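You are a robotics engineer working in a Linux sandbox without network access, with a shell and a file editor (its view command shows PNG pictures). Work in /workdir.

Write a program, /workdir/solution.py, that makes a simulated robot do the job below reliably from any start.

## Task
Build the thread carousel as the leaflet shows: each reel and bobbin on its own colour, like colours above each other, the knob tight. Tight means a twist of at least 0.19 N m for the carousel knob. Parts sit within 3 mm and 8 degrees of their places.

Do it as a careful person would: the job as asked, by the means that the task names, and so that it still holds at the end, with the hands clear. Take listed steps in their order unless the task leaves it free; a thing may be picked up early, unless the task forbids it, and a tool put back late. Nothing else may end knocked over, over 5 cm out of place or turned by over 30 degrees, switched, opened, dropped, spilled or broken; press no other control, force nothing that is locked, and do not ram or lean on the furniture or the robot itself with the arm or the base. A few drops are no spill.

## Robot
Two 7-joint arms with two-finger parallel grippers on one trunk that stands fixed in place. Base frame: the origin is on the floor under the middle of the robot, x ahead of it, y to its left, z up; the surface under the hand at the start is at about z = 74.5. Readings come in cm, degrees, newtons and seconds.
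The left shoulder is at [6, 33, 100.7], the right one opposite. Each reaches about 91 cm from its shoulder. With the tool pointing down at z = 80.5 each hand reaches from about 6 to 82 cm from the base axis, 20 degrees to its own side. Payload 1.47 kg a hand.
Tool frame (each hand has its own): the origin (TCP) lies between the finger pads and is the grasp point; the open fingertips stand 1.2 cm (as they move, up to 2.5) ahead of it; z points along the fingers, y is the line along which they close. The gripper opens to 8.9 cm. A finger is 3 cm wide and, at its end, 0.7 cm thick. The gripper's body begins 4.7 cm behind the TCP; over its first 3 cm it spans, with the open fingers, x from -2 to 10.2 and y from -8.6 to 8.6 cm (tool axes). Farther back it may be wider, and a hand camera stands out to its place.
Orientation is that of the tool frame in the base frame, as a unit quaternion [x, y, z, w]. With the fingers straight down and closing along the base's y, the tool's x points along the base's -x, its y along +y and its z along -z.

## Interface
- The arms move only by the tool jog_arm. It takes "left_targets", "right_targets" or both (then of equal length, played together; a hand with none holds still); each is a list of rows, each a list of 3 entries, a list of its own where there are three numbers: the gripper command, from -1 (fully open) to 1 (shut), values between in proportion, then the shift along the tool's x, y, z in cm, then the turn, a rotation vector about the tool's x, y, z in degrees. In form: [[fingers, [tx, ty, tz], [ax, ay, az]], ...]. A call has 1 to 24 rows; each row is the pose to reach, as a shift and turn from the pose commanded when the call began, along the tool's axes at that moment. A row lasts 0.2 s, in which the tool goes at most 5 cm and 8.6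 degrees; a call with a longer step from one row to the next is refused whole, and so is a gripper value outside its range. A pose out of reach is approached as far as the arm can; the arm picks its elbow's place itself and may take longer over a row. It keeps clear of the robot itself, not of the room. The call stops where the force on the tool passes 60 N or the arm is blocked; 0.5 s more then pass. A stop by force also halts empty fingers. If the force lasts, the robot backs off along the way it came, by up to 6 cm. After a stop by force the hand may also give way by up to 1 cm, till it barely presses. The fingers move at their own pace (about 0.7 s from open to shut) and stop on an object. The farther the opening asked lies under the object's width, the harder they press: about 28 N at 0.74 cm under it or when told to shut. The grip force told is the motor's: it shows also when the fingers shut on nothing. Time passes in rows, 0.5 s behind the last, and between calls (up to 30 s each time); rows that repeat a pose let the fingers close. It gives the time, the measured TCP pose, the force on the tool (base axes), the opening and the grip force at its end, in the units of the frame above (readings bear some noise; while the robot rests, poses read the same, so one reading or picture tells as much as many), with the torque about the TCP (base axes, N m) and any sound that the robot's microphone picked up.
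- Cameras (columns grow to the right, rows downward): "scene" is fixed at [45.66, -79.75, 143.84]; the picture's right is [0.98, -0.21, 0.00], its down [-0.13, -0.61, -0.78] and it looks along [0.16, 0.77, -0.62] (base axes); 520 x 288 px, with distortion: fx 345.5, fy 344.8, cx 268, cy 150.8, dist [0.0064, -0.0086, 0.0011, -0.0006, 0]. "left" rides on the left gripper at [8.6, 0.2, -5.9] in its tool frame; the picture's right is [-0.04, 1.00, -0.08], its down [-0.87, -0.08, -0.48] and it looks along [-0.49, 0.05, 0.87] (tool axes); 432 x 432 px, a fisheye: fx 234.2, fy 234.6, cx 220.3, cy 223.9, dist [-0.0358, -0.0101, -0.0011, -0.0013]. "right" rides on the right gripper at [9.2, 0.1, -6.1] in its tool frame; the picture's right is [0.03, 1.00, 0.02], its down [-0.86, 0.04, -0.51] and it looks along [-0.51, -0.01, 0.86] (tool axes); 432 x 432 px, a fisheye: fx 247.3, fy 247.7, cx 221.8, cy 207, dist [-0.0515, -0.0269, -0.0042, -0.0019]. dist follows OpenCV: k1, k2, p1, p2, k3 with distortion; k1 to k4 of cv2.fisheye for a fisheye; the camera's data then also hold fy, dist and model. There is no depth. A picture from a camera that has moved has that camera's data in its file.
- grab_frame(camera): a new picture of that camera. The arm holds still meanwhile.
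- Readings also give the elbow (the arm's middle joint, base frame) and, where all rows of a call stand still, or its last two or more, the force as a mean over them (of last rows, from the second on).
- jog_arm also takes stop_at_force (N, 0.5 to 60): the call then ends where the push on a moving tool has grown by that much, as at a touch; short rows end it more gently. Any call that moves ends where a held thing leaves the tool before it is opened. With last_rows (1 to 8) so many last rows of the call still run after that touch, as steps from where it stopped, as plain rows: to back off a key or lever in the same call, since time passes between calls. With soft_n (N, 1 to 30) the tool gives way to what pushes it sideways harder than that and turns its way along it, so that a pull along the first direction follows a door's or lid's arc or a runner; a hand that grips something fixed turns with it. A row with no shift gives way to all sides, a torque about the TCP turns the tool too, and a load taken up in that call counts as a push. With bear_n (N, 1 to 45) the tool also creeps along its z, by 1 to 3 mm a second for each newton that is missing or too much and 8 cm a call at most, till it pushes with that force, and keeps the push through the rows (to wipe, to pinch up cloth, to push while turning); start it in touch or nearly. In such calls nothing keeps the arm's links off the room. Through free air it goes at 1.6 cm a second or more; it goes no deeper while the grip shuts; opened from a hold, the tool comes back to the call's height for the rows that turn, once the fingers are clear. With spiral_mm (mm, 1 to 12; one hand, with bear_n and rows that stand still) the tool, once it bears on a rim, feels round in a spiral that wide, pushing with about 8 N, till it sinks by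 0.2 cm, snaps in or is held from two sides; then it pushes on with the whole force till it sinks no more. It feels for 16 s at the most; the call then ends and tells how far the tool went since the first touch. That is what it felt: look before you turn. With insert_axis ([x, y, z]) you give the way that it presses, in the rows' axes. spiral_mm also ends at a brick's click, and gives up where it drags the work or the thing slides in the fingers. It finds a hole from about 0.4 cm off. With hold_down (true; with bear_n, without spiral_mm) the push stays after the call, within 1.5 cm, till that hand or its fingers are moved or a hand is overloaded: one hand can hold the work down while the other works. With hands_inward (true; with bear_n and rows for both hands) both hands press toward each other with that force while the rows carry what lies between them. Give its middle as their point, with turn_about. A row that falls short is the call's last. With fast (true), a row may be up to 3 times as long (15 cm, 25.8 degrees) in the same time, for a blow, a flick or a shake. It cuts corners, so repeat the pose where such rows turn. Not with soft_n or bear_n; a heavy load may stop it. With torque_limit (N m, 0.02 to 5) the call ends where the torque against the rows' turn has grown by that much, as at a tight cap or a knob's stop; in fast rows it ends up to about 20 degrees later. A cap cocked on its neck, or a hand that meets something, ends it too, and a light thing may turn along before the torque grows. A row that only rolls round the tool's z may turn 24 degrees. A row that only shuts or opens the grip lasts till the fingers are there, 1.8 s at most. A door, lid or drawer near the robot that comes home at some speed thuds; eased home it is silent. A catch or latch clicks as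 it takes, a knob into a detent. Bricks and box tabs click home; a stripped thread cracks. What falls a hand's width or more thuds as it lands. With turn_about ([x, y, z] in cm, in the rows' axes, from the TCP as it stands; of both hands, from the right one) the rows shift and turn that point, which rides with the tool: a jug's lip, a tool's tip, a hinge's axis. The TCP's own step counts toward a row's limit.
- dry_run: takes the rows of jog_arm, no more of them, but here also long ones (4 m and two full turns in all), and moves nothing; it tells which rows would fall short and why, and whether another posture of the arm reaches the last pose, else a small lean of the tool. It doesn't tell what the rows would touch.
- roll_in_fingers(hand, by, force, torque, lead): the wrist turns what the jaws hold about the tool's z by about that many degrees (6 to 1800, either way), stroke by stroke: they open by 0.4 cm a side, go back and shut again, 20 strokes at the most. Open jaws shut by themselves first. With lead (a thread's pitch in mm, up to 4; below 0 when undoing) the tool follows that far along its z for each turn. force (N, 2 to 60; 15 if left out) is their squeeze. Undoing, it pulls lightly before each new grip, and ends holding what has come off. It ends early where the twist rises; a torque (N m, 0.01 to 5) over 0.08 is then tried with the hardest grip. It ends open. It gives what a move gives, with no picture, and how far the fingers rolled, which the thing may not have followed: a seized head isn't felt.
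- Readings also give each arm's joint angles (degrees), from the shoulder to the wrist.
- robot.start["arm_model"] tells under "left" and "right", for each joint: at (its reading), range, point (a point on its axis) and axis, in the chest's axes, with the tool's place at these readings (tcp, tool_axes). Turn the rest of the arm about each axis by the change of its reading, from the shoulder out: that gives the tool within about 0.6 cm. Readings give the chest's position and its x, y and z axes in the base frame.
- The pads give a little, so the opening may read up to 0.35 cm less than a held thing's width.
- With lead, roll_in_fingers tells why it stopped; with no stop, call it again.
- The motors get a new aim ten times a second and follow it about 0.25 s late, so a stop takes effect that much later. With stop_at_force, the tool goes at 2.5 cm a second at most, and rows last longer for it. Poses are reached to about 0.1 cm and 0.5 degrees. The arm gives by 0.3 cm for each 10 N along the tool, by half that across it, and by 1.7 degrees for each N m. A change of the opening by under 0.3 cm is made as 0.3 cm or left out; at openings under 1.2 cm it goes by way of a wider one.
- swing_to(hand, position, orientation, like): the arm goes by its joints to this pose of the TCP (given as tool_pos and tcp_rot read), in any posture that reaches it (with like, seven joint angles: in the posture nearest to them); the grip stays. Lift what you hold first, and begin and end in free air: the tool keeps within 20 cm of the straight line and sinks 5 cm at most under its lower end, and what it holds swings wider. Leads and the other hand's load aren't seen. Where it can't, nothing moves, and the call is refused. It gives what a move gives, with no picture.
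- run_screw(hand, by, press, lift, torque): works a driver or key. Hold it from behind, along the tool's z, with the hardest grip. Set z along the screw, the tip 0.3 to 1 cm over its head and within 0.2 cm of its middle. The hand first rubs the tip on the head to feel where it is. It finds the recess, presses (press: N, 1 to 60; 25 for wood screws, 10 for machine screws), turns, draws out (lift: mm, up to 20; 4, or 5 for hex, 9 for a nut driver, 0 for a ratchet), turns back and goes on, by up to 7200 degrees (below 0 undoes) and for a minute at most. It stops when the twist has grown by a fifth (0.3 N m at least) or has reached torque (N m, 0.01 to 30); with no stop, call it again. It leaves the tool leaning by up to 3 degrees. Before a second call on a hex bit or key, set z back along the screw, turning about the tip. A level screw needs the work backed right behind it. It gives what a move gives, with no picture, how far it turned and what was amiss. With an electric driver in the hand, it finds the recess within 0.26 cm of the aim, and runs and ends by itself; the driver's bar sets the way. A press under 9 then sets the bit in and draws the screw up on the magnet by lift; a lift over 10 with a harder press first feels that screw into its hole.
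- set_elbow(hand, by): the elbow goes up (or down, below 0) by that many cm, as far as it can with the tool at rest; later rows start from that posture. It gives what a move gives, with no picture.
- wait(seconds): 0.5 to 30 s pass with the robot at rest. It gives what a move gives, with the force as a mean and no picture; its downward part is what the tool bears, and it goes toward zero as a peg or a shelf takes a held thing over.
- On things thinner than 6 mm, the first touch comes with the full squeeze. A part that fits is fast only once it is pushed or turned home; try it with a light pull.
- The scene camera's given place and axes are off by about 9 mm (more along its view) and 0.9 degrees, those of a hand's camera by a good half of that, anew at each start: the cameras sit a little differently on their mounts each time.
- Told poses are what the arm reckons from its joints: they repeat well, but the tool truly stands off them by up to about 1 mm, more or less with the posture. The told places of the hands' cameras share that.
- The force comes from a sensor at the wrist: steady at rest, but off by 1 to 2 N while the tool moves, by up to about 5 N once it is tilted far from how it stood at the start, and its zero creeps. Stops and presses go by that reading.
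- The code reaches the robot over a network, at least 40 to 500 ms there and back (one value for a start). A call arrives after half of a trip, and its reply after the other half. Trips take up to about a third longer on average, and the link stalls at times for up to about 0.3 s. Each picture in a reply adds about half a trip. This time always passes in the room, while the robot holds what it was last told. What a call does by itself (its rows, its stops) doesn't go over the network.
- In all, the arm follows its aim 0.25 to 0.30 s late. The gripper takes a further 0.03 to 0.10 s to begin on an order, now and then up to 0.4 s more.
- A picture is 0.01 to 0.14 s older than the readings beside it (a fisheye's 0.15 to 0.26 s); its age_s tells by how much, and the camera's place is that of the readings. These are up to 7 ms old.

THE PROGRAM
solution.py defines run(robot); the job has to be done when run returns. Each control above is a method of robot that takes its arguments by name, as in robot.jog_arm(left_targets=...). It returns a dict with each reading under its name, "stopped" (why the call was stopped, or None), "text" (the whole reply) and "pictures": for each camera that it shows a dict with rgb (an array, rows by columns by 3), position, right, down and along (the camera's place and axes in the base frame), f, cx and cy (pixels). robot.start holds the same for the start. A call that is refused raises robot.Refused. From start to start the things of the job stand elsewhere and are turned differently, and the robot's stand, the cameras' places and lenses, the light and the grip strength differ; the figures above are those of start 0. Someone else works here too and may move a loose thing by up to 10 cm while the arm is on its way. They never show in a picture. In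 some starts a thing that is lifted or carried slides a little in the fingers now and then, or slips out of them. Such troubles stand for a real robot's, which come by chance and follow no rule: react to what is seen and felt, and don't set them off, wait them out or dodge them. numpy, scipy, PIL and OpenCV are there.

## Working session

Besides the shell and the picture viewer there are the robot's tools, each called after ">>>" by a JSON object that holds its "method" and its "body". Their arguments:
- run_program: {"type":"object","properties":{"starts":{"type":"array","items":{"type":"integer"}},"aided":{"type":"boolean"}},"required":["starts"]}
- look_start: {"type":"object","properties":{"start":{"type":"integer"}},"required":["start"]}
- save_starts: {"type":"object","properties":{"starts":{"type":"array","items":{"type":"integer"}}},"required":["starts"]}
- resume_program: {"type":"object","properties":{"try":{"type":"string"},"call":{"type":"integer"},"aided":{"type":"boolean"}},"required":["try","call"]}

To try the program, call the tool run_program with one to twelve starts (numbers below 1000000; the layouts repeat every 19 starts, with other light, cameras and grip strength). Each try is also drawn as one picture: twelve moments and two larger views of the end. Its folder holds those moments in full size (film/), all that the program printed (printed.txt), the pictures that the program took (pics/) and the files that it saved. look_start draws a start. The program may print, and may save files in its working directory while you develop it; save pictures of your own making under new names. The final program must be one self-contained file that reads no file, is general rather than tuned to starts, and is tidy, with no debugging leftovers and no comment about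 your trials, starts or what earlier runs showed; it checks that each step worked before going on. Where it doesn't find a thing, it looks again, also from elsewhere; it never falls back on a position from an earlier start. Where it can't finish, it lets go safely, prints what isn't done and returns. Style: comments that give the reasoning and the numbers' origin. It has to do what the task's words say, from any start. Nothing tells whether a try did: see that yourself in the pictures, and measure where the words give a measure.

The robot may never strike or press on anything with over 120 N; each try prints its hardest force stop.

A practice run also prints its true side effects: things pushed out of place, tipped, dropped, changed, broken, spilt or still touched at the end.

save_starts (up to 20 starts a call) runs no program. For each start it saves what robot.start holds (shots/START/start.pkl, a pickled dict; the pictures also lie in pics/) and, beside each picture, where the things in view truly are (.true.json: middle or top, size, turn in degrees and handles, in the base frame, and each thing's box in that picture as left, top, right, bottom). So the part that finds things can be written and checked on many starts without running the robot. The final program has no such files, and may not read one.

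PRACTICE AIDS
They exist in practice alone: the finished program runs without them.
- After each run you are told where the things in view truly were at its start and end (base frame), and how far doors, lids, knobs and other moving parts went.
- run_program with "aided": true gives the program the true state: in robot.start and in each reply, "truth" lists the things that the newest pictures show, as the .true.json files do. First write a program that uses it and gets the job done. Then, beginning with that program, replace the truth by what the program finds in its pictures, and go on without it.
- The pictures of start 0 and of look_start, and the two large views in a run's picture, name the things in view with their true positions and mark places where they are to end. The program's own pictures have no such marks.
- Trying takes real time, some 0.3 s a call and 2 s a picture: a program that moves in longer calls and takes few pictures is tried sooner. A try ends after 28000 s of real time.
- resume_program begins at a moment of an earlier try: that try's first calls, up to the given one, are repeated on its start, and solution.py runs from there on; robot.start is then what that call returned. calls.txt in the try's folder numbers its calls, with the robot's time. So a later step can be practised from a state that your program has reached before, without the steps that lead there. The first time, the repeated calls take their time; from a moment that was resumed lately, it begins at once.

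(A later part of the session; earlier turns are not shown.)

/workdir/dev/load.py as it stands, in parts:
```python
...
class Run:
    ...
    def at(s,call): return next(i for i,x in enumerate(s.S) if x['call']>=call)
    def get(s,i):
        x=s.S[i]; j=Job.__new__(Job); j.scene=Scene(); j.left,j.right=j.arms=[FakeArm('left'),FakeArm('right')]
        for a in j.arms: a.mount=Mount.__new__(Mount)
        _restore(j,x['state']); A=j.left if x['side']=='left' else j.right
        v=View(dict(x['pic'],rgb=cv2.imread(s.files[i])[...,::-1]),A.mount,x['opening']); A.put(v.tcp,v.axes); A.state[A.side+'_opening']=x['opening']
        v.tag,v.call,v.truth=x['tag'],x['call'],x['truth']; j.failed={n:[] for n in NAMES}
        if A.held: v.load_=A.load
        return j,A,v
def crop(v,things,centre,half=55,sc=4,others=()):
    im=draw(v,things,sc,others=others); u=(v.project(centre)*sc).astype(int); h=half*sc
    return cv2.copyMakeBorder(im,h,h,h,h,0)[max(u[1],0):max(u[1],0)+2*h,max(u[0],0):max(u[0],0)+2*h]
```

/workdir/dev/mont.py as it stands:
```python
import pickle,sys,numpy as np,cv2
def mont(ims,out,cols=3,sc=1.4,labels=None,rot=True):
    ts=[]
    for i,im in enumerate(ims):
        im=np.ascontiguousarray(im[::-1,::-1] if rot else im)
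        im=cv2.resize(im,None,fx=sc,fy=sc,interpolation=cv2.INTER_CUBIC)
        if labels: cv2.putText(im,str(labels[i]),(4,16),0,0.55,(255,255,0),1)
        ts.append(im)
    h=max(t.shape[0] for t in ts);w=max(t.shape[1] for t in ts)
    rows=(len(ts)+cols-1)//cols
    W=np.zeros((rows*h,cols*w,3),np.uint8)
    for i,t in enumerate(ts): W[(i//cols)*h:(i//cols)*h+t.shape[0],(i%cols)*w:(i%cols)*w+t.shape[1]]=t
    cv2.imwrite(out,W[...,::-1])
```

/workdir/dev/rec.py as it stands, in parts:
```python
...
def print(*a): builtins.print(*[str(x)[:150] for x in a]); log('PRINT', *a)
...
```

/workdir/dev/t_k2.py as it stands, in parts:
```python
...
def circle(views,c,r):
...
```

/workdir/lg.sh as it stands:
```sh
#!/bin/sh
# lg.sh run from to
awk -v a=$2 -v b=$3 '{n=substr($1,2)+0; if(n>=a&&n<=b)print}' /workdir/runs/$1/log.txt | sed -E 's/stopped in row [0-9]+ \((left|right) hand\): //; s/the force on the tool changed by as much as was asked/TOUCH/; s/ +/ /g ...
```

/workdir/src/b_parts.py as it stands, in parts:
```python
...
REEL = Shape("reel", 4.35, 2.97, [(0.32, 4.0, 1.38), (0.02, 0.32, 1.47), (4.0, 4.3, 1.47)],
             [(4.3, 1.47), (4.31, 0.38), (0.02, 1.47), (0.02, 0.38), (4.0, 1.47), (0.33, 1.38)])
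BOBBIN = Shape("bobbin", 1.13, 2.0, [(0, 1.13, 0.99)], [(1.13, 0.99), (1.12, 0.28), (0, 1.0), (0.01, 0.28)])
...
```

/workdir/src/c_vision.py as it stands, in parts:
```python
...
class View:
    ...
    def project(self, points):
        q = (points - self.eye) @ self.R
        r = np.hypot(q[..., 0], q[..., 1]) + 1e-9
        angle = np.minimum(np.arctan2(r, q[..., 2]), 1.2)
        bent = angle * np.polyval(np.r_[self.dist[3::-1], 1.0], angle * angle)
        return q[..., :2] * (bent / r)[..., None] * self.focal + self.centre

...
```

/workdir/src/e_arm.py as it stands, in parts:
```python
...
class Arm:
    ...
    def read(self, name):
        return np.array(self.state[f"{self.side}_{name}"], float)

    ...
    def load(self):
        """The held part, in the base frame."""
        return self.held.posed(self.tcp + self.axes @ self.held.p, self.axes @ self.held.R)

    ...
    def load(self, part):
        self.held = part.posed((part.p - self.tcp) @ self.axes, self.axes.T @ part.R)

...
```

```bash
cd /workdir; python sm.py 015_start28 015_start29 015_start30 015_start31; for s in 29 30 31; do echo == $s; grep -E "DROP|PRINT|found" runs/015_start$s/log.txt | awk 'NR>19' | cut -c1-170; done
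```

```text
015_start28 137s: 13 swing | 60!Stopped: swing_to was refused: it found no way there;  | 61!Not fitted: spacer, red reel, orange reel, yellow reel
015_start29 1808s: 44 swing | 75 swing | 84!The spacer: it slipped out | 116 soft spacer | 118 spiral spacer [-0.32,0.14,0.0] | 128!The black reel: it slipped out | 148 swing | 155!The purple reel: it slipped out | 163!The purple reel: there is no room for the fingers | 165 weak blue reel pick 0.14 | 165!The blue reel: it is no longer there | 195!The green reel: it slipped out | 224!The orange reel: it slipped out | 249!The red reel: it slipped out | 255 swing | 281!The yellow reel: it slipped out | 330 soft black reel | 366!The deck: it slipped out | 389 weak base is_s 0.38 | 396!The green bobbin: it slipped out | 440!The black bobbin: it slipped out | 446 swing | 450 found black bobbin NOT | 465 swing | 467 weak black bobbin pick 0.33 | 467!The black bobbin: it is no longer there | 479 weak black bobbin pick 0.35 | 481 weak black bobbin pick 0.39 | 481 weak black bobbin pick 0.31 | 481!The black bobbin: it is no longer there | 493 weak black bobbin pick 0.34 | 493!The black bobbin: it is no longer there | 505 weak black bobbin pick 0.3 | 505!The black bobbin: it is no longer there | 540!The purple bobbin: it slipped out | 569!The yellow bobbin: it slipped out | 581!The yellow bobbin: the fingers met something | 585!The yellow bobbin: the fingers met something | 589!The yellow bobbin: the fingers met something | 593!The yellow bobbin: the fingers met something
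015_start30 1252s: 42 swing | 75 swing | 84!The spacer: it slipped out | 116 soft spacer | 122 weak blue reel pick 0.06 | 122!The blue reel: it is no longer there | 166!The orange reel: it slipped out | 195!The purple reel: it slipped out | 203!The purple reel: there is no room for the fingers | 239!The red reel: it slipped out | 271!The purple reel: there is no room for the fingers | 271!The purple reel: there is no room for the fingers | 271!The purple reel: there is no room for the fingers | 279!The deck: it slipped out | 302 weak base is_s 0.21 | 319 swing | 370!The black bobbin: it slipped out | 399!The blue bobbin: it slipped out | 411!The blue bobbin: the fingers met something | 417!The orange bobbin: it slipped out | 453!The blue bobbin: the fingers met something | 484!The dish: it slipped out | 496 weak dish pick 0.36 | 496 weak dish pick 0.37 | 504 soft dish | 505 spiral dish [-0.36,-0.01,-3.48] | 516!The cushion: it slipped out | 545!The knob: it slipped out | 553 found knob NOT | 565 found knob NOT | 579!The knob: there is no room for the fingers | 579!The knob: there is no room for the fingers | 579!The knob: there is no room for the fingers | 579!The knob: there is no room for the fingers | 580!Not fitted: purple reel, knob.
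015_start31 1674s: 13 swing | 62 swing | 84!The spacer: it slipped out | 125!The red reel: it slipped out | 153 weak blue reel is_s 0.09 | 155 weak blue reel look 0.14 | 155!The blue reel: it is not on its seat | 175 swing | 182!The purple reel: it slipped out | 190!The purple reel: there is no room for the fingers | 197!The orange reel: it slipped out | 315!The yellow reel: it slipped out | 337!The purple reel: there is no room for the fingers | 337!The purple reel: there is no room for the fingers | 337!The purple reel: there is no room for the fingers | 345!The deck: it slipped out | 368 weak base is_s 0.3 | 375!The green bobbin: it slipped out | 395 soft green bobbin | 396 spiral green bobbin [-0.44,-0.06,-1.31] | 406!The orange bobbin: it slipped out | 465!The black bobbin: it slipped out | 504!The red bobbin: it slipped out | 556!The dish: it slipped out | 586!The cushion: it slipped out | 606 soft cushion | 617!The knob: it slipped out | 640 soft knob | 650!Not fitted: purple reel.
== 29
[84 210s] DROP spacer 8 15 [49.04  3.61 92.81] from base 7
[84 210s] PRINT The spacer: it slipped out
[92 224s]  found spacer 0.72 [53.35 15.86 76.79] err [ 0.05  0.06 -0.11] tilt 87.8/90
[128 339s] DROP black reel 9 20 [51.63 15.5  83.81] from base 19
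[128 339s] PRINT The black reel: it slipped out
[136 356s]  found black reel 0.56 [48.34 26.68 76.87] at [48.34 26.68 76.87] tilt 89.8
[155 412s] DROP purple reel 5 20 [54.38 22.59 84.12] from base 27
[155 412s] PRINT The purple reel: it slipped out
[163 427s]  found purple reel 0.56 [54.4  23.93 76.97] at [54.4  23.93 76.97] tilt 89.0
[163 427s] PRINT The purple reel: there is no room for the fingers
[165 437s] PRINT The blue reel: it is no longer there
[173 453s]  found blue reel 0.81 [60.12 32.23 77.69] at [60.12 32.23 77.69] tilt 0.0
[195 507s] DROP green reel 4 19 [54.22 19.46 84.22] from base 24
[195 507s] PRINT The green reel: it slipped out
[203 524s]  found green reel 0.74 [57.36 26.98 77.7 ] err [-0.04 -0.02  0.  ] tilt 0.0/0
[224 575s] DROP orange reel 10 24 [52.03 11.98 83.8 ] from base 16
[224 575s] PRINT The orange reel: it slipped out
[232 590s]  found orange reel 0.50 [49.43 15.2  76.89] err [-0.07  0.   -0.01] tilt 90.4/90
[249 636s] DROP red reel 11 32 [61.77 22.91 83.76] from base 30
[249 636s] PRINT The red reel: it slipped out
[259 658s]  found red reel 0.75 [65.16 26.1  77.63] at [65.16 26.1  77.63] tilt 0.0
[281 713s] DROP yellow reel 7 18 [56.32  6.36 84.96] from base 15
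[281 713s] PRINT The yellow reel: it slipped out
[289 730s]  found yellow reel 0.74 [64.85  9.12 76.94] at [64.85  9.12 76.94] tilt 0.0
[366 915s] DROP deck 4 19 [ 59.62 -31.44  82.89] from base 33
[366 915s] PRINT The deck: it slipped out
[374 928s]  found deck 0.95 [ 65.01 -37.53  76.56] at [ 65.01 -37.53  76.56] tilt 0.4
[396 985s] DROP green bobbin 10 22 [45.38  5.23 90.38] from base 7
[396 985s] PRINT The green bobbin: it slipped out
[404 1002s]  found green bobbin 0.77 [45.62 11.24 75.04] at [45.62 11.24 75.04] tilt 0.0
[440 1089s] DROP black bobbin 11 17 [49.78  1.41 90.45] from base 6
[440 1089s] PRINT The black bobbin: it slipped out
[450 1112s]  found black bobbin NOT
[462 1137s]  found black bobbin 0.52 [50.6   5.59 75.5 ] err [ 0.   -0.11 -0.2 ] tilt 92.4/90
[467 1160s] PRINT The black bobbin: it is no longer there
[476 1180s]  found black bobbin 0.40 [50.56  5.66 75.62] err [-0.04 -0.04 -0.08] tilt 91.8/90
[481 1196s] PRINT The black bobbin: it is no longer there
[490 1216s]  found black bobbin 0.40 [50.55  5.65 75.65] err [-0.05 -0.05 -0.05] tilt 90.1/90
[493 1228s] PRINT The black bobbin: it is no longer there
[502 1248s]  found black bobbin 0.40 [50.57  5.68 75.64] err [-0.03 -0.02 -0.06] tilt 90.4/90
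[505 1259s] PRINT The black bobbin: it is no longer there
[540 1338s] DROP purple bobbin 11 19 [49.1  24.8  82.18] from base 27
[540 1338s] PRINT The purple bobbin: it slipped out
[548 1351s]  found purple bobbin 0.84 [49.42 29.99 76.04] err [ 0.02 -0.01 -0.06] tilt 0.0/0
[569 1400s] DROP yellow bobbin 5 19 [59.7 21.8 82.2] from base 28
[569 1400s] PRINT The yellow bobbin: it slipped out
[577 1416s]  found yellow bobbin 0.54 [61.87 17.37 76.48] err [-0.03 -0.03  0.08] tilt 91.5/90
[581 1429s] PRINT The yellow bobbin: the fingers met something
[585 1437s] PRINT The yellow bobbin: the fingers met something
[589 1446s] PRINT The yellow bobbin: the fingers met something
[593 1454s] PRINT The yellow bobbin: the fingers met something
[600 1471s] DROP dish 4 13 [ 49.58 -10.27  88.37] from base 10
[600 1471s] PRINT The dish: it slipped out
[609 1491s]  found dish 0.58 [ 52.9  -15.44  75.79] at [ 52.9  -15.44  75.79] tilt 0.0
[630 1540s] DROP cushion 9 16 [43.52 -9.55 91.88] from base 8
[630 1540s] PRINT The cushion: it slipped out
[638 1554s]  found cushion 0.76 [ 43.08 -15.22  75.53] at [ 43.08 -15.22  75.53] tilt 0.0
[661 1608s] DROP knob 10 17 [46.45 -9.99 91.14] from base 8
[661 1608s] PRINT The knob: it slipped out
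[669 1622s]  found knob 0.76 [ 46.5  -17.25  75.46] at [ 46.5  -17.25  75.46] tilt 0.0
[698 1808s] PRINT Not fitted: yellow bobbin, black bobbin.
== 30
[84 186s] DROP spacer 9 18 [59.06  7.94 91.61] from base 14
[84 186s] PRINT The spacer: it slipped out
[92 197s]  found spacer 0.62 [62.31  6.21 76.74] err [ 0.11  0.01 -0.06] tilt 89.3/90
[122 269s] PRINT The blue reel: it is no longer there
[130 284s]  found blue reel 0.80 [37.8  35.66 77.59] err [-0.   -0.04 -0.11] tilt 0.0/0
[166 367s] DROP orange reel 10 33 [58.13 17.55 84.57] from base 20
[166 367s] PRINT The orange reel: it slipped out
[174 381s]  found orange reel 0.74 [59.22 20.53 78.33] err [ 0.02  0.03 -0.07] tilt 0.0/0
[195 423s] DROP purple reel 4 16 [61.96 19.31 84.65] from base 24
[195 423s] PRINT The purple reel: it slipped out
[203 435s]  found purple reel 0.61 [45.34 -3.12 78.13] err [-20.96 -31.92   0.43] tilt 27.6/90
[203 435s] PRINT The purple reel: there is no room for the fingers
[239 534s] DROP red reel 4 22 [69.72 36.56 84.57] from base 43
[239 534s] PRINT The red reel: it slipped out
[247 552s]  found red reel 0.61 [76.87 44.78 76.89] err [-0.03  0.08 -0.01] tilt 91.1/90
[271 607s] PRINT The purple reel: there is no room for the fingers
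[271 607s] PRINT The purple reel: there is no room for the fingers
[271 607s] PRINT The purple reel: there is no room for the fingers
[279 642s] DROP deck 4 18 [ 67.43 -15.85  83.82] from base 26
[279 642s] PRINT The deck: it slipped out
[287 654s]  found deck 0.94 [ 74.77 -18.87  77.53] err [-0.03 -0.17  0.03] tilt 0.1/0
[370 837s] DROP black bobbin 11 23 [52.88 17.43 85.38] from base 18
[370 837s] PRINT The black bobbin: it slipped out
[378 850s]  found black bobbin 0.76 [54.37 21.99 76.73] err [ 0.07 -0.01 -0.07] tilt 0.0/0
[399 892s] DROP blue bobbin 5 21 [63.13 27.05 83.05] from base 31
[399 892s] PRINT The blue bobbin: it slipped out
[407 904s]  found blue bobbin 0.77 [66.84 32.69 76.7 ] err [ 0.04  0.09 -0.1 ] tilt 0.0/180
[411 915s] PRINT The blue bobbin: the fingers met something
[417 928s] PRINT The orange bobbin: it slipped out
[425 942s]  found orange bobbin 0.59 [78.62 26.62 76.33] err [ 0.02  0.02 -0.07] tilt 89.2/90
[453 1000s] PRINT The blue bobbin: the fingers met something
[484 1063s] DROP dish 9 21 [49.02 23.   86.1 ] from base 23
[484 1063s] PRINT The dish: it slipped out
[492 1074s]  found dish 0.71 [48.04 30.24 76.42] at [48.04 30.24 76.42] tilt 0.0
[516 1127s] DROP cushion 10 17 [50.83 -6.07 92.76] from base 7
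[516 1127s] PRINT The cushion: it slipped out
[524 1139s]  found cushion 0.67 [ 53.64 -10.92  76.5 ] at [ 53.64 -10.92  76.5 ] tilt 0.0
[545 1183s] DROP knob 6 16 [ 47.63 -14.27  86.23] from base 15
[545 1183s] PRINT The knob: it slipped out
[553 1195s]  found knob NOT
[565 1216s]  found knob NOT
[579 1242s]  found knob 0.75 [46.86  3.33 86.87] at [46.86  3.33 86.87] tilt 92.2
[579 1242s] PRINT The knob: there is no room for the fingers
[579 1242s] PRINT The knob: there is no room for the fingers
[579 1242s] PRINT The knob: there is no room for the fingers
[579 1242s] PRINT The knob: there is no room for the fingers
[580 1252s] PRINT Not fitted: purple reel, knob.
== 31
[84 212s] DROP spacer 6 16 [59.87  3.89 88.82] from base 14
[84 212s] PRINT The spacer: it slipped out
[92 225s]  found spacer 0.60 [64.6   0.3  76.54] err [0.   0.   0.04] tilt 89.2/90
[125 315s] DROP red reel 7 19 [60.18 17.23 84.33] from base 23
[125 315s] PRINT The red reel: it slipped out
[133 331s]  found red reel 0.63 [64.35 31.67 76.5 ] err [ 0.05 -0.03 -0.  ] tilt 90.5/90
[150 379s] DROP blue reel 8 13 [51.07  2.76 91.86] from base 6
[155 386s] PRINT The blue reel: it is not on its seat
[163 401s]  found blue reel 0.51 [52.03 12.88 76.62] at [52.03 12.88 76.62] tilt 90.3
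[182 452s] DROP purple reel 7 22 [71.76 13.47 84.82] from base 29
[182 452s] PRINT The purple reel: it slipped out
[190 467s]  found purple reel 0.48 [78.57 13.88 77.39] at [78.57 13.88 77.39] tilt 90.6
[190 467s] PRINT The purple reel: there is no room for the fingers
[197 487s] DROP orange reel 5 17 [63.1   7.15 84.47] from base 18
[197 487s] PRINT The orange reel: it slipped out
[205 502s]  found orange reel 0.74 [71.55  8.77 78.18] at [71.55  8.77 78.18] tilt 0.0
[315 765s] DROP yellow reel 10 19 [46.79  5.71 92.66] from base 7
[315 765s] PRINT The yellow reel: it slipped out
[323 779s]  found yellow reel 0.70 [48.36 13.   77.4 ] err [-0.04 -0.1   0.1 ] tilt 0.0/0
[337 811s] PRINT The purple reel: there is no room for the fingers
[337 811s] PRINT The purple reel: there is no room for the fingers
[337 811s] PRINT The purple reel: there is no room for the fingers
[345 836s] DROP deck 11 21 [ 55.44 -18.1   89.5 ] from base 19
[345 836s] PRINT The deck: it slipped out
[353 849s]  found deck 0.96 [ 61.07 -21.67  77.71] at [ 61.07 -21.67  77.71] tilt 11.8
[375 908s] DROP green bobbin 10 21 [50.5   6.25 90.52] from base 8
[375 908s] PRINT The green bobbin: it slipped out
[383 926s]  found green bobbin 0.80 [53.92  8.88 75.75] err [ 0.02 -0.02  0.05] tilt 0.0/0
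[406 985s] DROP orange bobbin 8 23 [51.57 11.16 84.97] from base 13
[406 985s] PRINT The orange bobbin: it slipped out
[415 1007s]  found orange bobbin 0.83 [55.   13.35 75.71] err [ 0.   -0.05  0.01] tilt 0.0/0
[465 1126s] DROP black bobbin 9 16 [53.08  8.66 88.03] from base 12
[465 1126s] PRINT The black bobbin: it slipped out
[473 1141s]  found black bobbin 0.63 [51.75 19.   76.08] err [0.05 0.   0.08] tilt 88.9/90
[504 1219s] DROP red bobbin 9 18 [60.98  8.66 86.12] from base 17
[504 1219s] PRINT The red bobbin: it slipped out
[512 1233s]  found red bobbin 0.78 [66.52 14.62 76.45] err [ 0.02  0.02 -0.05] tilt 0.0/0
[549 1313s]  found dish 0.67 [ 57.74 -26.65  76.29] at [ 57.74 -26.65  76.29] tilt 0.0
[556 1332s] DROP dish 11 16 [47.76 -3.46 94.51] from base 3
[556 1332s] PRINT The dish: it slipped out
[564 1346s]  found dish 0.68 [ 51.13 -12.75  75.77] at [ 51.13 -12.75  75.77] tilt 0.0
[586 1401s] DROP cushion 7 19 [ 45.76 -21.67  85.16] from base 21
[586 1401s] PRINT The cushion: it slipped out
[594 1417s]  found cushion 0.71 [ 44.24 -28.27  76.15] at [ 44.24 -28.27  76.15] tilt 0.0
[617 1470s] DROP knob 7 21 [ 59.39 -27.44  84.29] from base 29
[617 1470s] PRINT The knob: it slipped out
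[625 1484s]  found knob 0.58 [ 62.94 -32.82  76.86] at [ 62.94 -32.82  76.86] tilt 0.0
[650 1674s] PRINT Not fitted: purple reel.
```

```bash
cd /workdir && tail -22 runs/015_start28/log.txt | cut -c1-330
```

```text
[42 98s]    l travel._dropping [54.57 -6.02 94.4 ] h-38 l45 w8.88 F [-0.4 -0.1 -0.1] Tz 0.03 J71,17,-26,120,65,0,-55 
[43 98s]  look 18 look_from<calibrate
[44 102s]    l travel._dropping [ 49.61 -23.27  94.43] h-38 l30 w8.88 F [-0.4 -0.2 -0.2] Tz 0.01 J93,42,-51,89,37,36,-4 
[45 102s]  look 19 look_from<calibrate
[46 106s]    l travel._dropping [70.46  3.48 94.46] h-38 l30 w8.88 F [-0.4 -0.2 -0.4] Tz 0.02 J56,37,-42,89,50,40,-45 
[47 106s]  look 20 look_from<calibrate
[48 110s]    l travel._dropping [ 62.35 -11.6  105.17] h-38 l15 w8.88 F [-0.2 -0.3 -0.1] Tz 0.0 J55,50,-45,41,36,83,-11 
[49 110s]  look 21 look_from<calibrate
[50 114s]    l travel._dropping [ 60.71 -17.07  94.03] h17 l25 w8.88 F [-0.4 -0.3 -0.3] Tz -0.01 J70,64,-58,45,30,72,54 
[51 114s]  look 22 look_from<calibrate
[52 118s]    l travel._dropping [61.52 -7.15 95.05] h93 l0 w8.88 F [-0.1 -0.4  0.2] Tz -0.02 J55,60,-56,41,46,93,114 
[53 118s]  look 23 look_from<calibrate
[54 124s]    l travel._dropping [71.16 10.98 93.77] h-18 l32 w8.88 F [-0.3 -0.3  0.1] Tz 0.02 J59,35,-48,98,46,30,-29 
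[55 124s]  look 24 look_from<scan
[56 127s]    l travel._dropping [73.17 31.57 93.7 ] h-1 l32 w8.88 F [-0.5 -0.4  0. ] Tz 0.01 J47,34,-52,103,50,29,-33 
[57 127s]  look 25 look_from<scan
[58 130s]    l travel._dropping [57.7  22.33 93.87] h-10 l30 w8.88 F [-0.3 -0.5 -0.1] Tz 0.03 J112,11,-99,136,28,18,-20 
[59 130s]  look 26 look_from<scan
[60 133s]    l untangle._dropping [ 46.    18.12 108.3 ] h-19 l0 w8.88 F [-0.1  0.1 -0.3] Tz -0.01 J127,25,-121,108,21,85,-17 
[60 133s] PRINT Stopped: swing_to was refused: it found no way there; nothing moved.
[61 137s]    l park._dropping [ 30.06  46.05 104.22] h30 l0 w8.88 F [-0.1 -0.7  0. ] Tz -0.01 J117,46,-156,139,17,85,-18 
[61 137s] PRINT Not fitted: spacer, red reel, orange reel, yellow reel, green reel, blue reel, purple reel, black reel, deck, red bobbin, orange bobbin, yellow bobbin, green bobbin, blue bobbin, purple bobbin, black bobbin, dish, cushion, knob.
```

```bash
cd /workdir && ./lg.sh 015_start29 462 483; ./lg.sh 015_start29 577 593; cat > /tmp/a.py <<'E'
exec(open('/workdir/dev/load.py').read())
R=Run('015_start29'); ims=[]
for call,name in ((467,(BOBBIN,'black')),(479,(BOBBIN,'black')),(481,(BOBBIN,'black')),(579,(BOBBIN,'yellow')),(583,(BOBBIN,'yellow')),(587,(BOBBIN,'yellow'))):
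    j,A,v=R.get(R.at(call)); t=j.scene.loose[name]
    im=crop(v,[t],t.p,55,4); ims.append(im)
    print(call,v.call,t.p,t.axis,[ (b.top,b.half) for b in j.scene.boards])
cv2.imwrite('/workdir/dev/o.png',np.vstack([np.hstack(ims[:3]),np.hstack(ims[3:])])[...,::-1])
E
python /tmp/a.py
```

```text
[462] look 169 look_from<scan
[462] found black bobbin 0.52 [50.6 5.59 75.5] err [0. -0.11 -0.2] tilt 92.4/90
[463] r park._dropping [30.08 -46.05 104.43] h-28 l0 w8.88 F [1.5 -0.5 0.7] 
[464] l untangle._dropping [45.97 17.95 108.61] h-59 l0 w3.08 F [0.2 0.4 -0.2] Tz 0.02 
[465] l travel.untangle [45.97 17.96 108.62] h-59 l0 w3.08 F [0.6 0.8 -0.2] Tz 0.02 hand=left position=[46.0, 18.0, 108.62867454614502] like=[20.551337009378788, 0.0, 0.0, 110.0, 0.0, 70.0, -38.68736768411932] 
[466] l travel._dropping [51.77 5.84 83.55] h-172 l50 w3.08 F [0.5 0.7 0.8] Tz 0.1 
[467] look 170 pick<fit_part
[467] track black bobbin 1 sc 0.33 moved [0. 0.07 -0.] 1.2 err [0.01 -0.04 -0.2] tilt 88.9/90
[467] PRINT The black bobbin: it is no longer there
[467] PART black bobbin
[468] l travel._dropping [51.79 13.95 94.48] h-22 l27 w8.84 F [0.4 1.2 -0.4] Tz -0.07 
[469] l travel._dropping [51.79 13.93 94.47] h-23 l27 w8.84 F [0.3 1.3 -0.4] Tz -0.07 
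[470] look 171 look_from<scan
[471] l travel._dropping [37.65 15.34 95.64] h-29 l16 w8.84 F [0.9 1. -0.3] Tz -0.03 
[472] look 172 look_from<scan
[473] l travel._dropping [39.48 3.15 94.88] h-41 l23 w8.84 F [0.4 1. -0.4] Tz -0.03 
[474] look 173 look_from<scan
[475] l travel._dropping [52.97 1.74 93.96] h-33 l32 w8.84 F [0.2 0.9 -0.3] Tz -0.05 
[476] look 174 look_from<scan
[476] found black bobbin 0.40 [50.56 5.66 75.62] err [-0.04 -0.04 -0.08] tilt 91.8/90
[477] l travel._dropping [51.83 5.86 83.63] h-171 l50 w3.12 F [0. 0.4 0.2] Tz 0.09 
[478] l travel._dropping [51.84 5.84 83.66] h-171 l50 w3.12 F [0.5 0.7 0.8] Tz 0.11 
[479] look 175 pick<fit_part
[479] track black bobbin 1 sc 0.35 moved [0.08 0. -0.] 1.4 err [0.04 -0.04 -0.09] tilt 89.2/90
[480] l lower._dropping [51.91 5.9 78.11] h-171 l50 w3.12 F [0.2 0.7 0.6] Tz 0.13 
[481] look 176 pick<fit_part
[481] track black bobbin 1 sc 0.39 moved [-0.18 0.73 -0.] -2.3 err [-0.14 0.7 -0.09] tilt 88.4/90
[481] track black bobbin 2 sc 0.31 moved [-0.01 0.03 -0.] 0.7 err [0.03 -0.01 -0.09] tilt 89.8/90
[481] PRINT The black bobbin: it is no longer there
[481] PART black bobbin
[482] l travel._dropping [51.84 13.58 93.62] h-29 l24 w8.88 F [0.8 0.6 0.2] Tz -0.03 
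[483] l travel._dropping [51.81 13.98 94.47] h-22 l27 w8.88 F [-0.1 0.6 -0.3] Tz -0.02 
[577] look 213 look_from<scan
[577] found yellow bobbin 0.54 [61.87 17.37 76.48] err [-0.03 -0.03 0.08] tilt 91.5/90
[578] l travel._dropping [60.78 18.33 83.68] h-41 l55 w3.84 F [0.3 1.7 0.4] Tz -0.17 
[579] look 214 pick<fit_part
[579] track yellow bobbin 1 sc 0.77 moved [-0.04 0.03 0.01] -0.2 err [-0.07 0.01 0.09] tilt 89.7/90
[580] l lower._dropping [60.61 18.28 78.73] h-41 l55 w3.84 F [0. 1.2 0.6] Tz -0.16 TOUCH
[581] l move._dropping [60.64 18.31 78.88] h-41 l55 w3.84 F [0.5 1.3 0.3] Tz -0.14 
[581] PRINT The yellow bobbin: the fingers met something
[581] PART yellow bobbin
[582] l travel._dropping [60.68 18.34 83.67] h-41 l55 w3.84 F [0.3 1.5 0.1] Tz -0.15 
[583] look 215 pick<fit_part
[583] track yellow bobbin 1 sc 0.73 moved [0.01 0.01 0.01] 0.9 err [-0.07 0.02 0.09] tilt 89.7/90
[584] l lower._dropping [60.75 18.45 78.77] h-41 l55 w3.84 F [0.4 1. 0.2] Tz -0.11 TOUCH
[585] l move._dropping [60.77 18.46 78.89] h-41 l55 w3.84 F [0.3 1.2 0.2] Tz -0.14 
[585] PRINT The yellow bobbin: the fingers met something
[585] PART yellow bobbin
[586] l travel._dropping [60.72 18.32 83.63] h-40 l55 w3.84 F [0.3 1.2 0.1] Tz -0.12 
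[587] look 216 pick<fit_part
[587] track yellow bobbin 1 sc 0.71 moved [-0. -0.03 0.] -0.7 err [-0.07 -0.01 0.1] tilt 89.7/90
[588] l lower._dropping [60.68 18.3 78.85] h-40 l55 w3.84 F [0.2 1.3 0.1] Tz -0.14 TOUCH
[589] l move._dropping [60.67 18.33 78.97] h-40 l55 w3.84 F [0.6 1.3 0.] Tz -0.16 
[589] PRINT The yellow bobbin: the fingers met something
[589] PART yellow bobbin
[590] l travel._dropping [60.72 18.37 83.67] h-41 l55 w3.84 F [0.3 1.1 0.3] Tz -0.11 
[591] look 217 pick<fit_part
[591] track yellow bobbin 1 sc 0.70 moved [0.02 0. 0.] 1.3 err [-0.05 -0. 0.1] tilt 89.3/90
[592] l lower._dropping [60.72 18.34 78.82] h-41 l55 w3.84 F [0. 1.6 0.2] Tz -0.14 TOUCH
[593] l move._dropping [60.75 18.36 78.93] h-41 l55 w3.84 F [0. 1.4 0.1] Tz -0.13 
[593] PRINT The yellow bobbin: the fingers met something
[593] PART dish
467 467 [50.6   5.59 75.5 ] [-0.99 -0.14  0.04] [(array([ 60.87, -26.65,  75.32]), array([12.6, 10. ])), (array([56.83, 23.98, 75.43]), array([11.6, 11. ]))]
479 479 [50.56  5.66 75.62] [-0.99 -0.16  0.03] [(array([ 60.87, -26.65,  75.32]), array([12.6, 10. ])), (array([56.83, 23.98, 75.43]), array([11.6, 11. ]))]
481 481 [50.64  5.66 75.61] [-0.98 -0.18  0.01] [(array([ 60.87, -26.65,  75.32]), array([12.6, 10. ])), (array([56.83, 23.98, 75.43]), array([11.6, 11. ]))]
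579 579 [61.87 17.37 76.48] [ 0.76 -0.65  0.03] [(array([ 60.87, -26.65,  75.32]), array([12.6, 10. ])), (array([56.83, 23.98, 75.43]), array([11.6, 11. ]))]
583 583 [61.83 17.41 76.49] [ 0.76 -0.65  0.  ] [(array([ 60.87, -26.65,  75.32]), array([12.6, 10. ])), (array([56.83, 23.98, 75.43]), array([11.6, 11. ]))]
587 587 [61.83 17.42 76.49] [ 0.77 -0.64  0.  ] [(array([ 60.87, -26.65,  75.32]), array([12.6, 10. ])), (array([56.83, 23.98, 75.43]), array([11.6, 11. ]))]
```

View /workdir/dev/o.png

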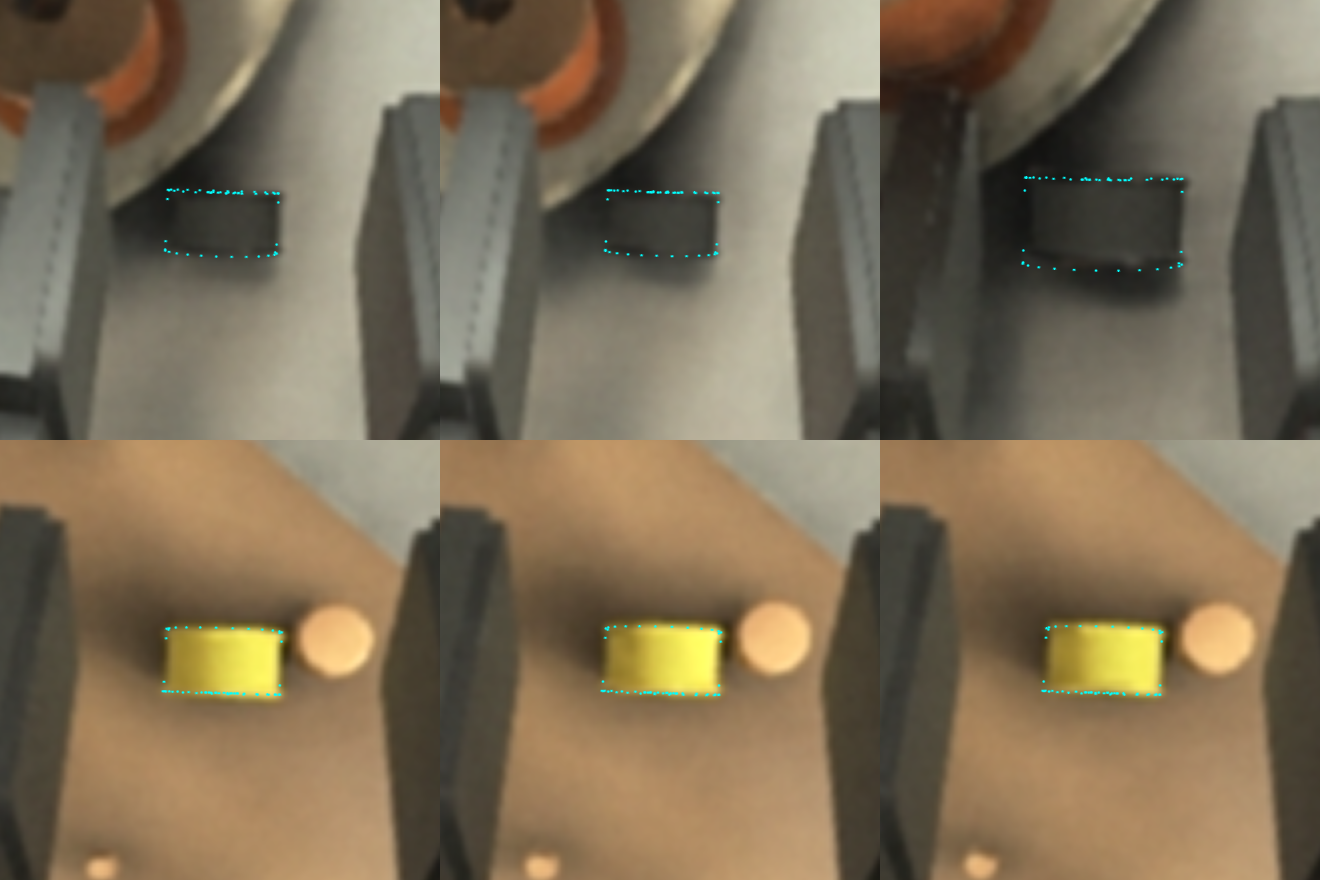

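```bash
cd /workdir && ./lg.sh 015_start30 407 411; ./lg.sh 015_start30 450 460; grep -h -B1 "no longer there" runs/01[1-5]*/log.txt | grep track | cut -c1-60; cat > /tmp/a.py <<'E'
exec(open('/workdir/dev/load.py').read())
ims=[]
def pegs(im,v,j,centre,half,sc):
    for b in j.scene.boards:
        for q in b.pegs:
            u=(v.project(q)-v.project(centre))*sc+half*sc; cv2.circle(im,(int(u[0]),int(u[1])),1,(255,0,0),-1)
    return im
R=Run('015_start30')
j2=R.get(R.at(205))[0]; t=j2.scene.loose[(REEL,'purple')]
for call in (201,):
    j,A,v=R.get(R.at(call)); ims.append(crop(v,[t],t.p,55,4))
c=np.array([66.3,28.8,77.7])
j,A,v=R.get(R.at(197)); ims.append(pegs(crop(v,[],c,55,4).copy(),v,j,c,55,4))
j,A,v=R.get(R.at(409)); t=j.scene.loose[(BOBBIN,'blue')]; ims.append(pegs(crop(v,[t],t.p,110,2).copy(),v,j,t.p,110,2))
j,A,v=R.get(R.at(571)); ims.append(crop(v,[],np.array([46.86,3.33,86.87]),110,2))
R=Run('015_start31')
j2=R.get(R.at(192))[0]; t=j2.scene.loose[(REEL,'purple')]; print(t.axis)
j,A,v=R.get(R.at(184)); ims.append(pegs(crop(v,[t],t.p,110,2).copy(),v,j,t.p,110,2))
R=Run('015_start29');j,A,v=R.get(R.at(579)); t=j.scene.loose[(BOBBIN,'yellow')]; ims.append(pegs(crop(v,[t],t.p,110,2).copy(),v,j,t.p,110,2))
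cv2.imwrite('/workdir/dev/o.png',np.vstack([np.hstack(ims[:3]),np.hstack(ims[3:])])[...,::-1])
E
python /tmp/a.py
```

```text
[407] look 149 look_from<scan
[407] found blue bobbin 0.77 [66.84 32.69 76.7] err [0.04 0.09 -0.1] tilt 0.0/180
[408] l travel._dropping [66.86 32.71 84.38] h-142 l0 w3.76 F [0.4 -0.6 -0.6] 
[409] look 150 pick<fit_part
[409] track blue bobbin 1 sc 0.68 moved [-0.03 0.06 0.] -0.0 err [0.01 0.15 -0.] tilt 0.0/180
[410] l lower._dropping [66.9 32.73 81.58] h-143 l0 w3.76 F [0.4 -0.2 0.6] TOUCH
[411] l move._dropping [66.78 32.65 81.68] h-143 l0 w3.76 F [0.3 -0.7 -0.4] 
[411] PRINT The blue bobbin: the fingers met something
[411] PART orange bobbin
[450] l travel._dropping [66.88 32.76 84.61] h-0 l5 w3.84 F [0.2 -0.7 -0.3] Tz 0.02 
[451] look 165 pick<fit_part
[451] track blue bobbin 1 sc 0.83 moved [-0.01 -0.05 -0.] 0.0 err [0. 0.1 -0.] tilt 0.0/180
[452] l lower._dropping [66.74 32.75 81.65] h-0 l5 w3.84 F [0.4 -0.4 0.8] Tz 0.02 TOUCH
[453] l move._dropping [66.75 32.72 81.77] h-0 l5 w3.84 F [0.2 -0.5 -0.2] Tz 0.02 
[453] PRINT The blue bobbin: the fingers met something
[453] PART blue bobbin
[454] l travel._dropping [67.02 33.13 84.44] h68 l0 w3.15 F [0.3 -0.6 -0.4] 
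[455] look 166 pick<fit_part
[455] track blue bobbin 1 sc 0.88 moved [0.05 -0.05 0.] 0.0 err [0.06 0.04 -0.] tilt 0.0/180
[456] l lower._dropping [67.05 33.13 79.05] h68 l0 w3.15 F [0.3 -0.5 -0.4] Tz 0.02 
[457] look 167 pick<fit_part
[457] track blue bobbin 1 sc 0.77 moved [0.02 -0.01 0.] -0.0 err [0.08 0.04 -0.] tilt 0.0/180
[457] track blue bobbin 2 sc 0.82 moved [0.01 -0. 0.] -0.0 err [0.07 0.04 -0.] tilt 0.0/180
[458] l jaws._dropping [67.06 33.14 79.08] h68 l0 w1.94 F [0.4 -0.6 -0.2] 
[459] l travel._dropping [46.73 -4.38 94.31] h-65 l0 w1.94 F [0.5 -0.6 -0.3] 
[460] look 168 insert<fit_part
[460] load sc 0.87 [-0.49 0.06 2.28] err [-0.03 0.05 -0.07] tilt 0.2/180 | sc 0.81 [-0.69 0.05 2.48] err [-0.11 0.24 -0.27] tilt 0.2/180
[460] track deck 1 sc 0.84 moved [-0.01 -0.02 0.] 0.2 at [47.24 0.45 85.73] tilt 0.0
[156 391s]  track yellow reel 1 sc 0.06 moved [-0.62  0.49  
[411 869s]  track knob 1 sc 0.20 moved [ 0.42 -0.19  0.  ] 0
[406 1055s]  track knob 1 sc 0.34 moved [ 0.01 -0.   -0.  ] 
[418 1079s]  track knob 1 sc 0.30 moved [-0.07  0.   -0.  ] 
[430 1103s]  track knob 1 sc 0.30 moved [-0.07  0.   -0.  ] 
[442 1127s]  track knob 1 sc 0.30 moved [-0.4   0.23 -0.  ] 
[454 1152s]  track knob 1 sc 0.31 moved [-0.41  0.15 -0.  ] 
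[466 1176s]  track knob 1 sc 0.32 moved [-0.04  0.02 -0.  ] 
[348 710s]  track knob 1 sc 0.22 moved [ 0.65  0.25 -0.01] -
[434 879s]  track knob 1 sc 0.28 moved [ 0.62 -0.07  0.  ] -
[239 510s]  track purple bobbin 1 sc 0.04 moved [0.11 0.02 0
[333 811s]  track cushion 1 sc 0.20 moved [ 0.17  0.61 -0.  
[165 437s]  track blue reel 1 sc 0.14 moved [-0.21 -0.37  0.
[467 1160s]  track black bobbin 1 sc 0.33 moved [ 0.    0.07
[481 1196s]  track black bobbin 2 sc 0.31 moved [-0.01  0.03
[493 1228s]  track black bobbin 1 sc 0.34 moved [ 0.09  0.03
[505 1259s]  track black bobbin 1 sc 0.30 moved [ 0.2  -0.55
[122 269s]  track blue reel 1 sc 0.06 moved [ 0.08 -0.57 -0.
[ 0.06 -1.    0.01]
```

View /workdir/dev/o.png

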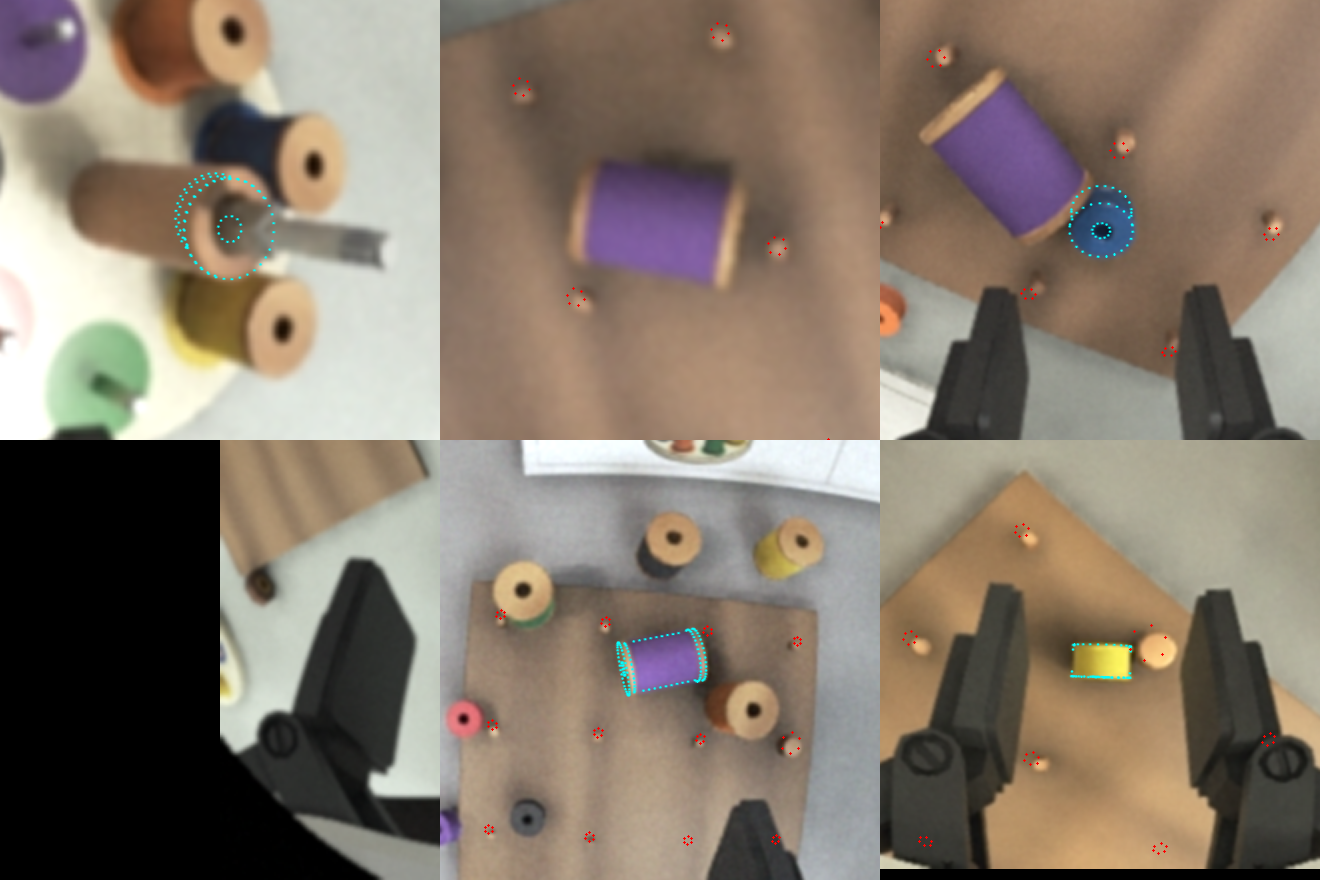

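```bash
cd /workdir && cat > /tmp/a.py <<'E'
exec(open('/workdir/dev/load.py').read())
ims=[]
R=Run('015_start30')
for call in (547,549,551,553):
    j,A,v=R.get(R.at(call))
    for t in v.truth:
        if 'knob' in t['name']: print(t); c=np.array(t['centre'])
for call in (547,549,551,553,555,557):
    j,A,v=R.get(R.at(call)); ims.append(crop(v,[],c,36,6))
cv2.imwrite('/workdir/dev/o.png',np.vstack([np.hstack(ims[:3]),np.hstack(ims[3:])])[...,::-1])
print(j.scene.table)
E
python /tmp/a.py
```

```text
Traceback (most recent call last):
  File "/tmp/a.py", line 9, in <module>
    j,A,v=R.get(R.at(call)); ims.append(crop(v,[],c,36,6))
                                                  ^
NameError: name 'c' is not defined
```

View /workdir/dev/o.png

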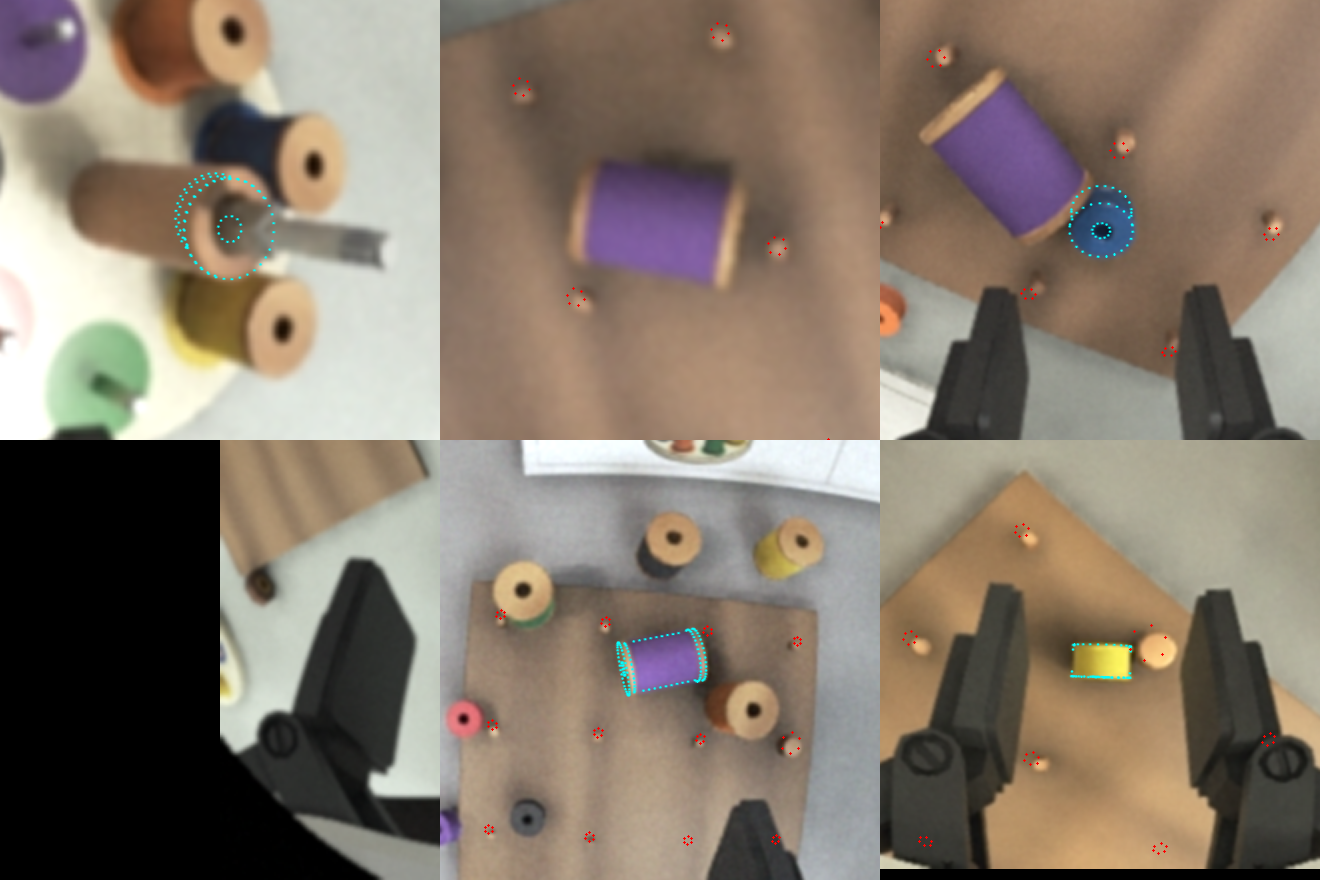

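```bash
cd /workdir && ls runs/015_start30; cat > /tmp/a.py <<'E'
exec(open('/workdir/dev/load.py').read())
ims=[]
R=Run('015_start30')
c=None
for x in R.S:
    if x['call']>545:
        for t in x['truth']:
            if 'knob' in t['name']: print(x['call'],t); c=np.array(t['centre'])
if c is None: c=np.array([52,-19,76.])
for call in (547,549,551,553,555,557):
    j,A,v=R.get(R.at(call)); ims.append(crop(v,[],c,54,4))
cv2.imwrite('/workdir/dev/o.png',np.vstack([np.hstack(ims[:3]),np.hstack(ims[3:])])[...,::-1])
print(j.scene.table)
E
python /tmp/a.py | tail -3
```

```text
calls.txt
film
film.png
log.txt
pics
printed.txt
shots.pkl
solution.py
states.pkl
75.43144006684753
```

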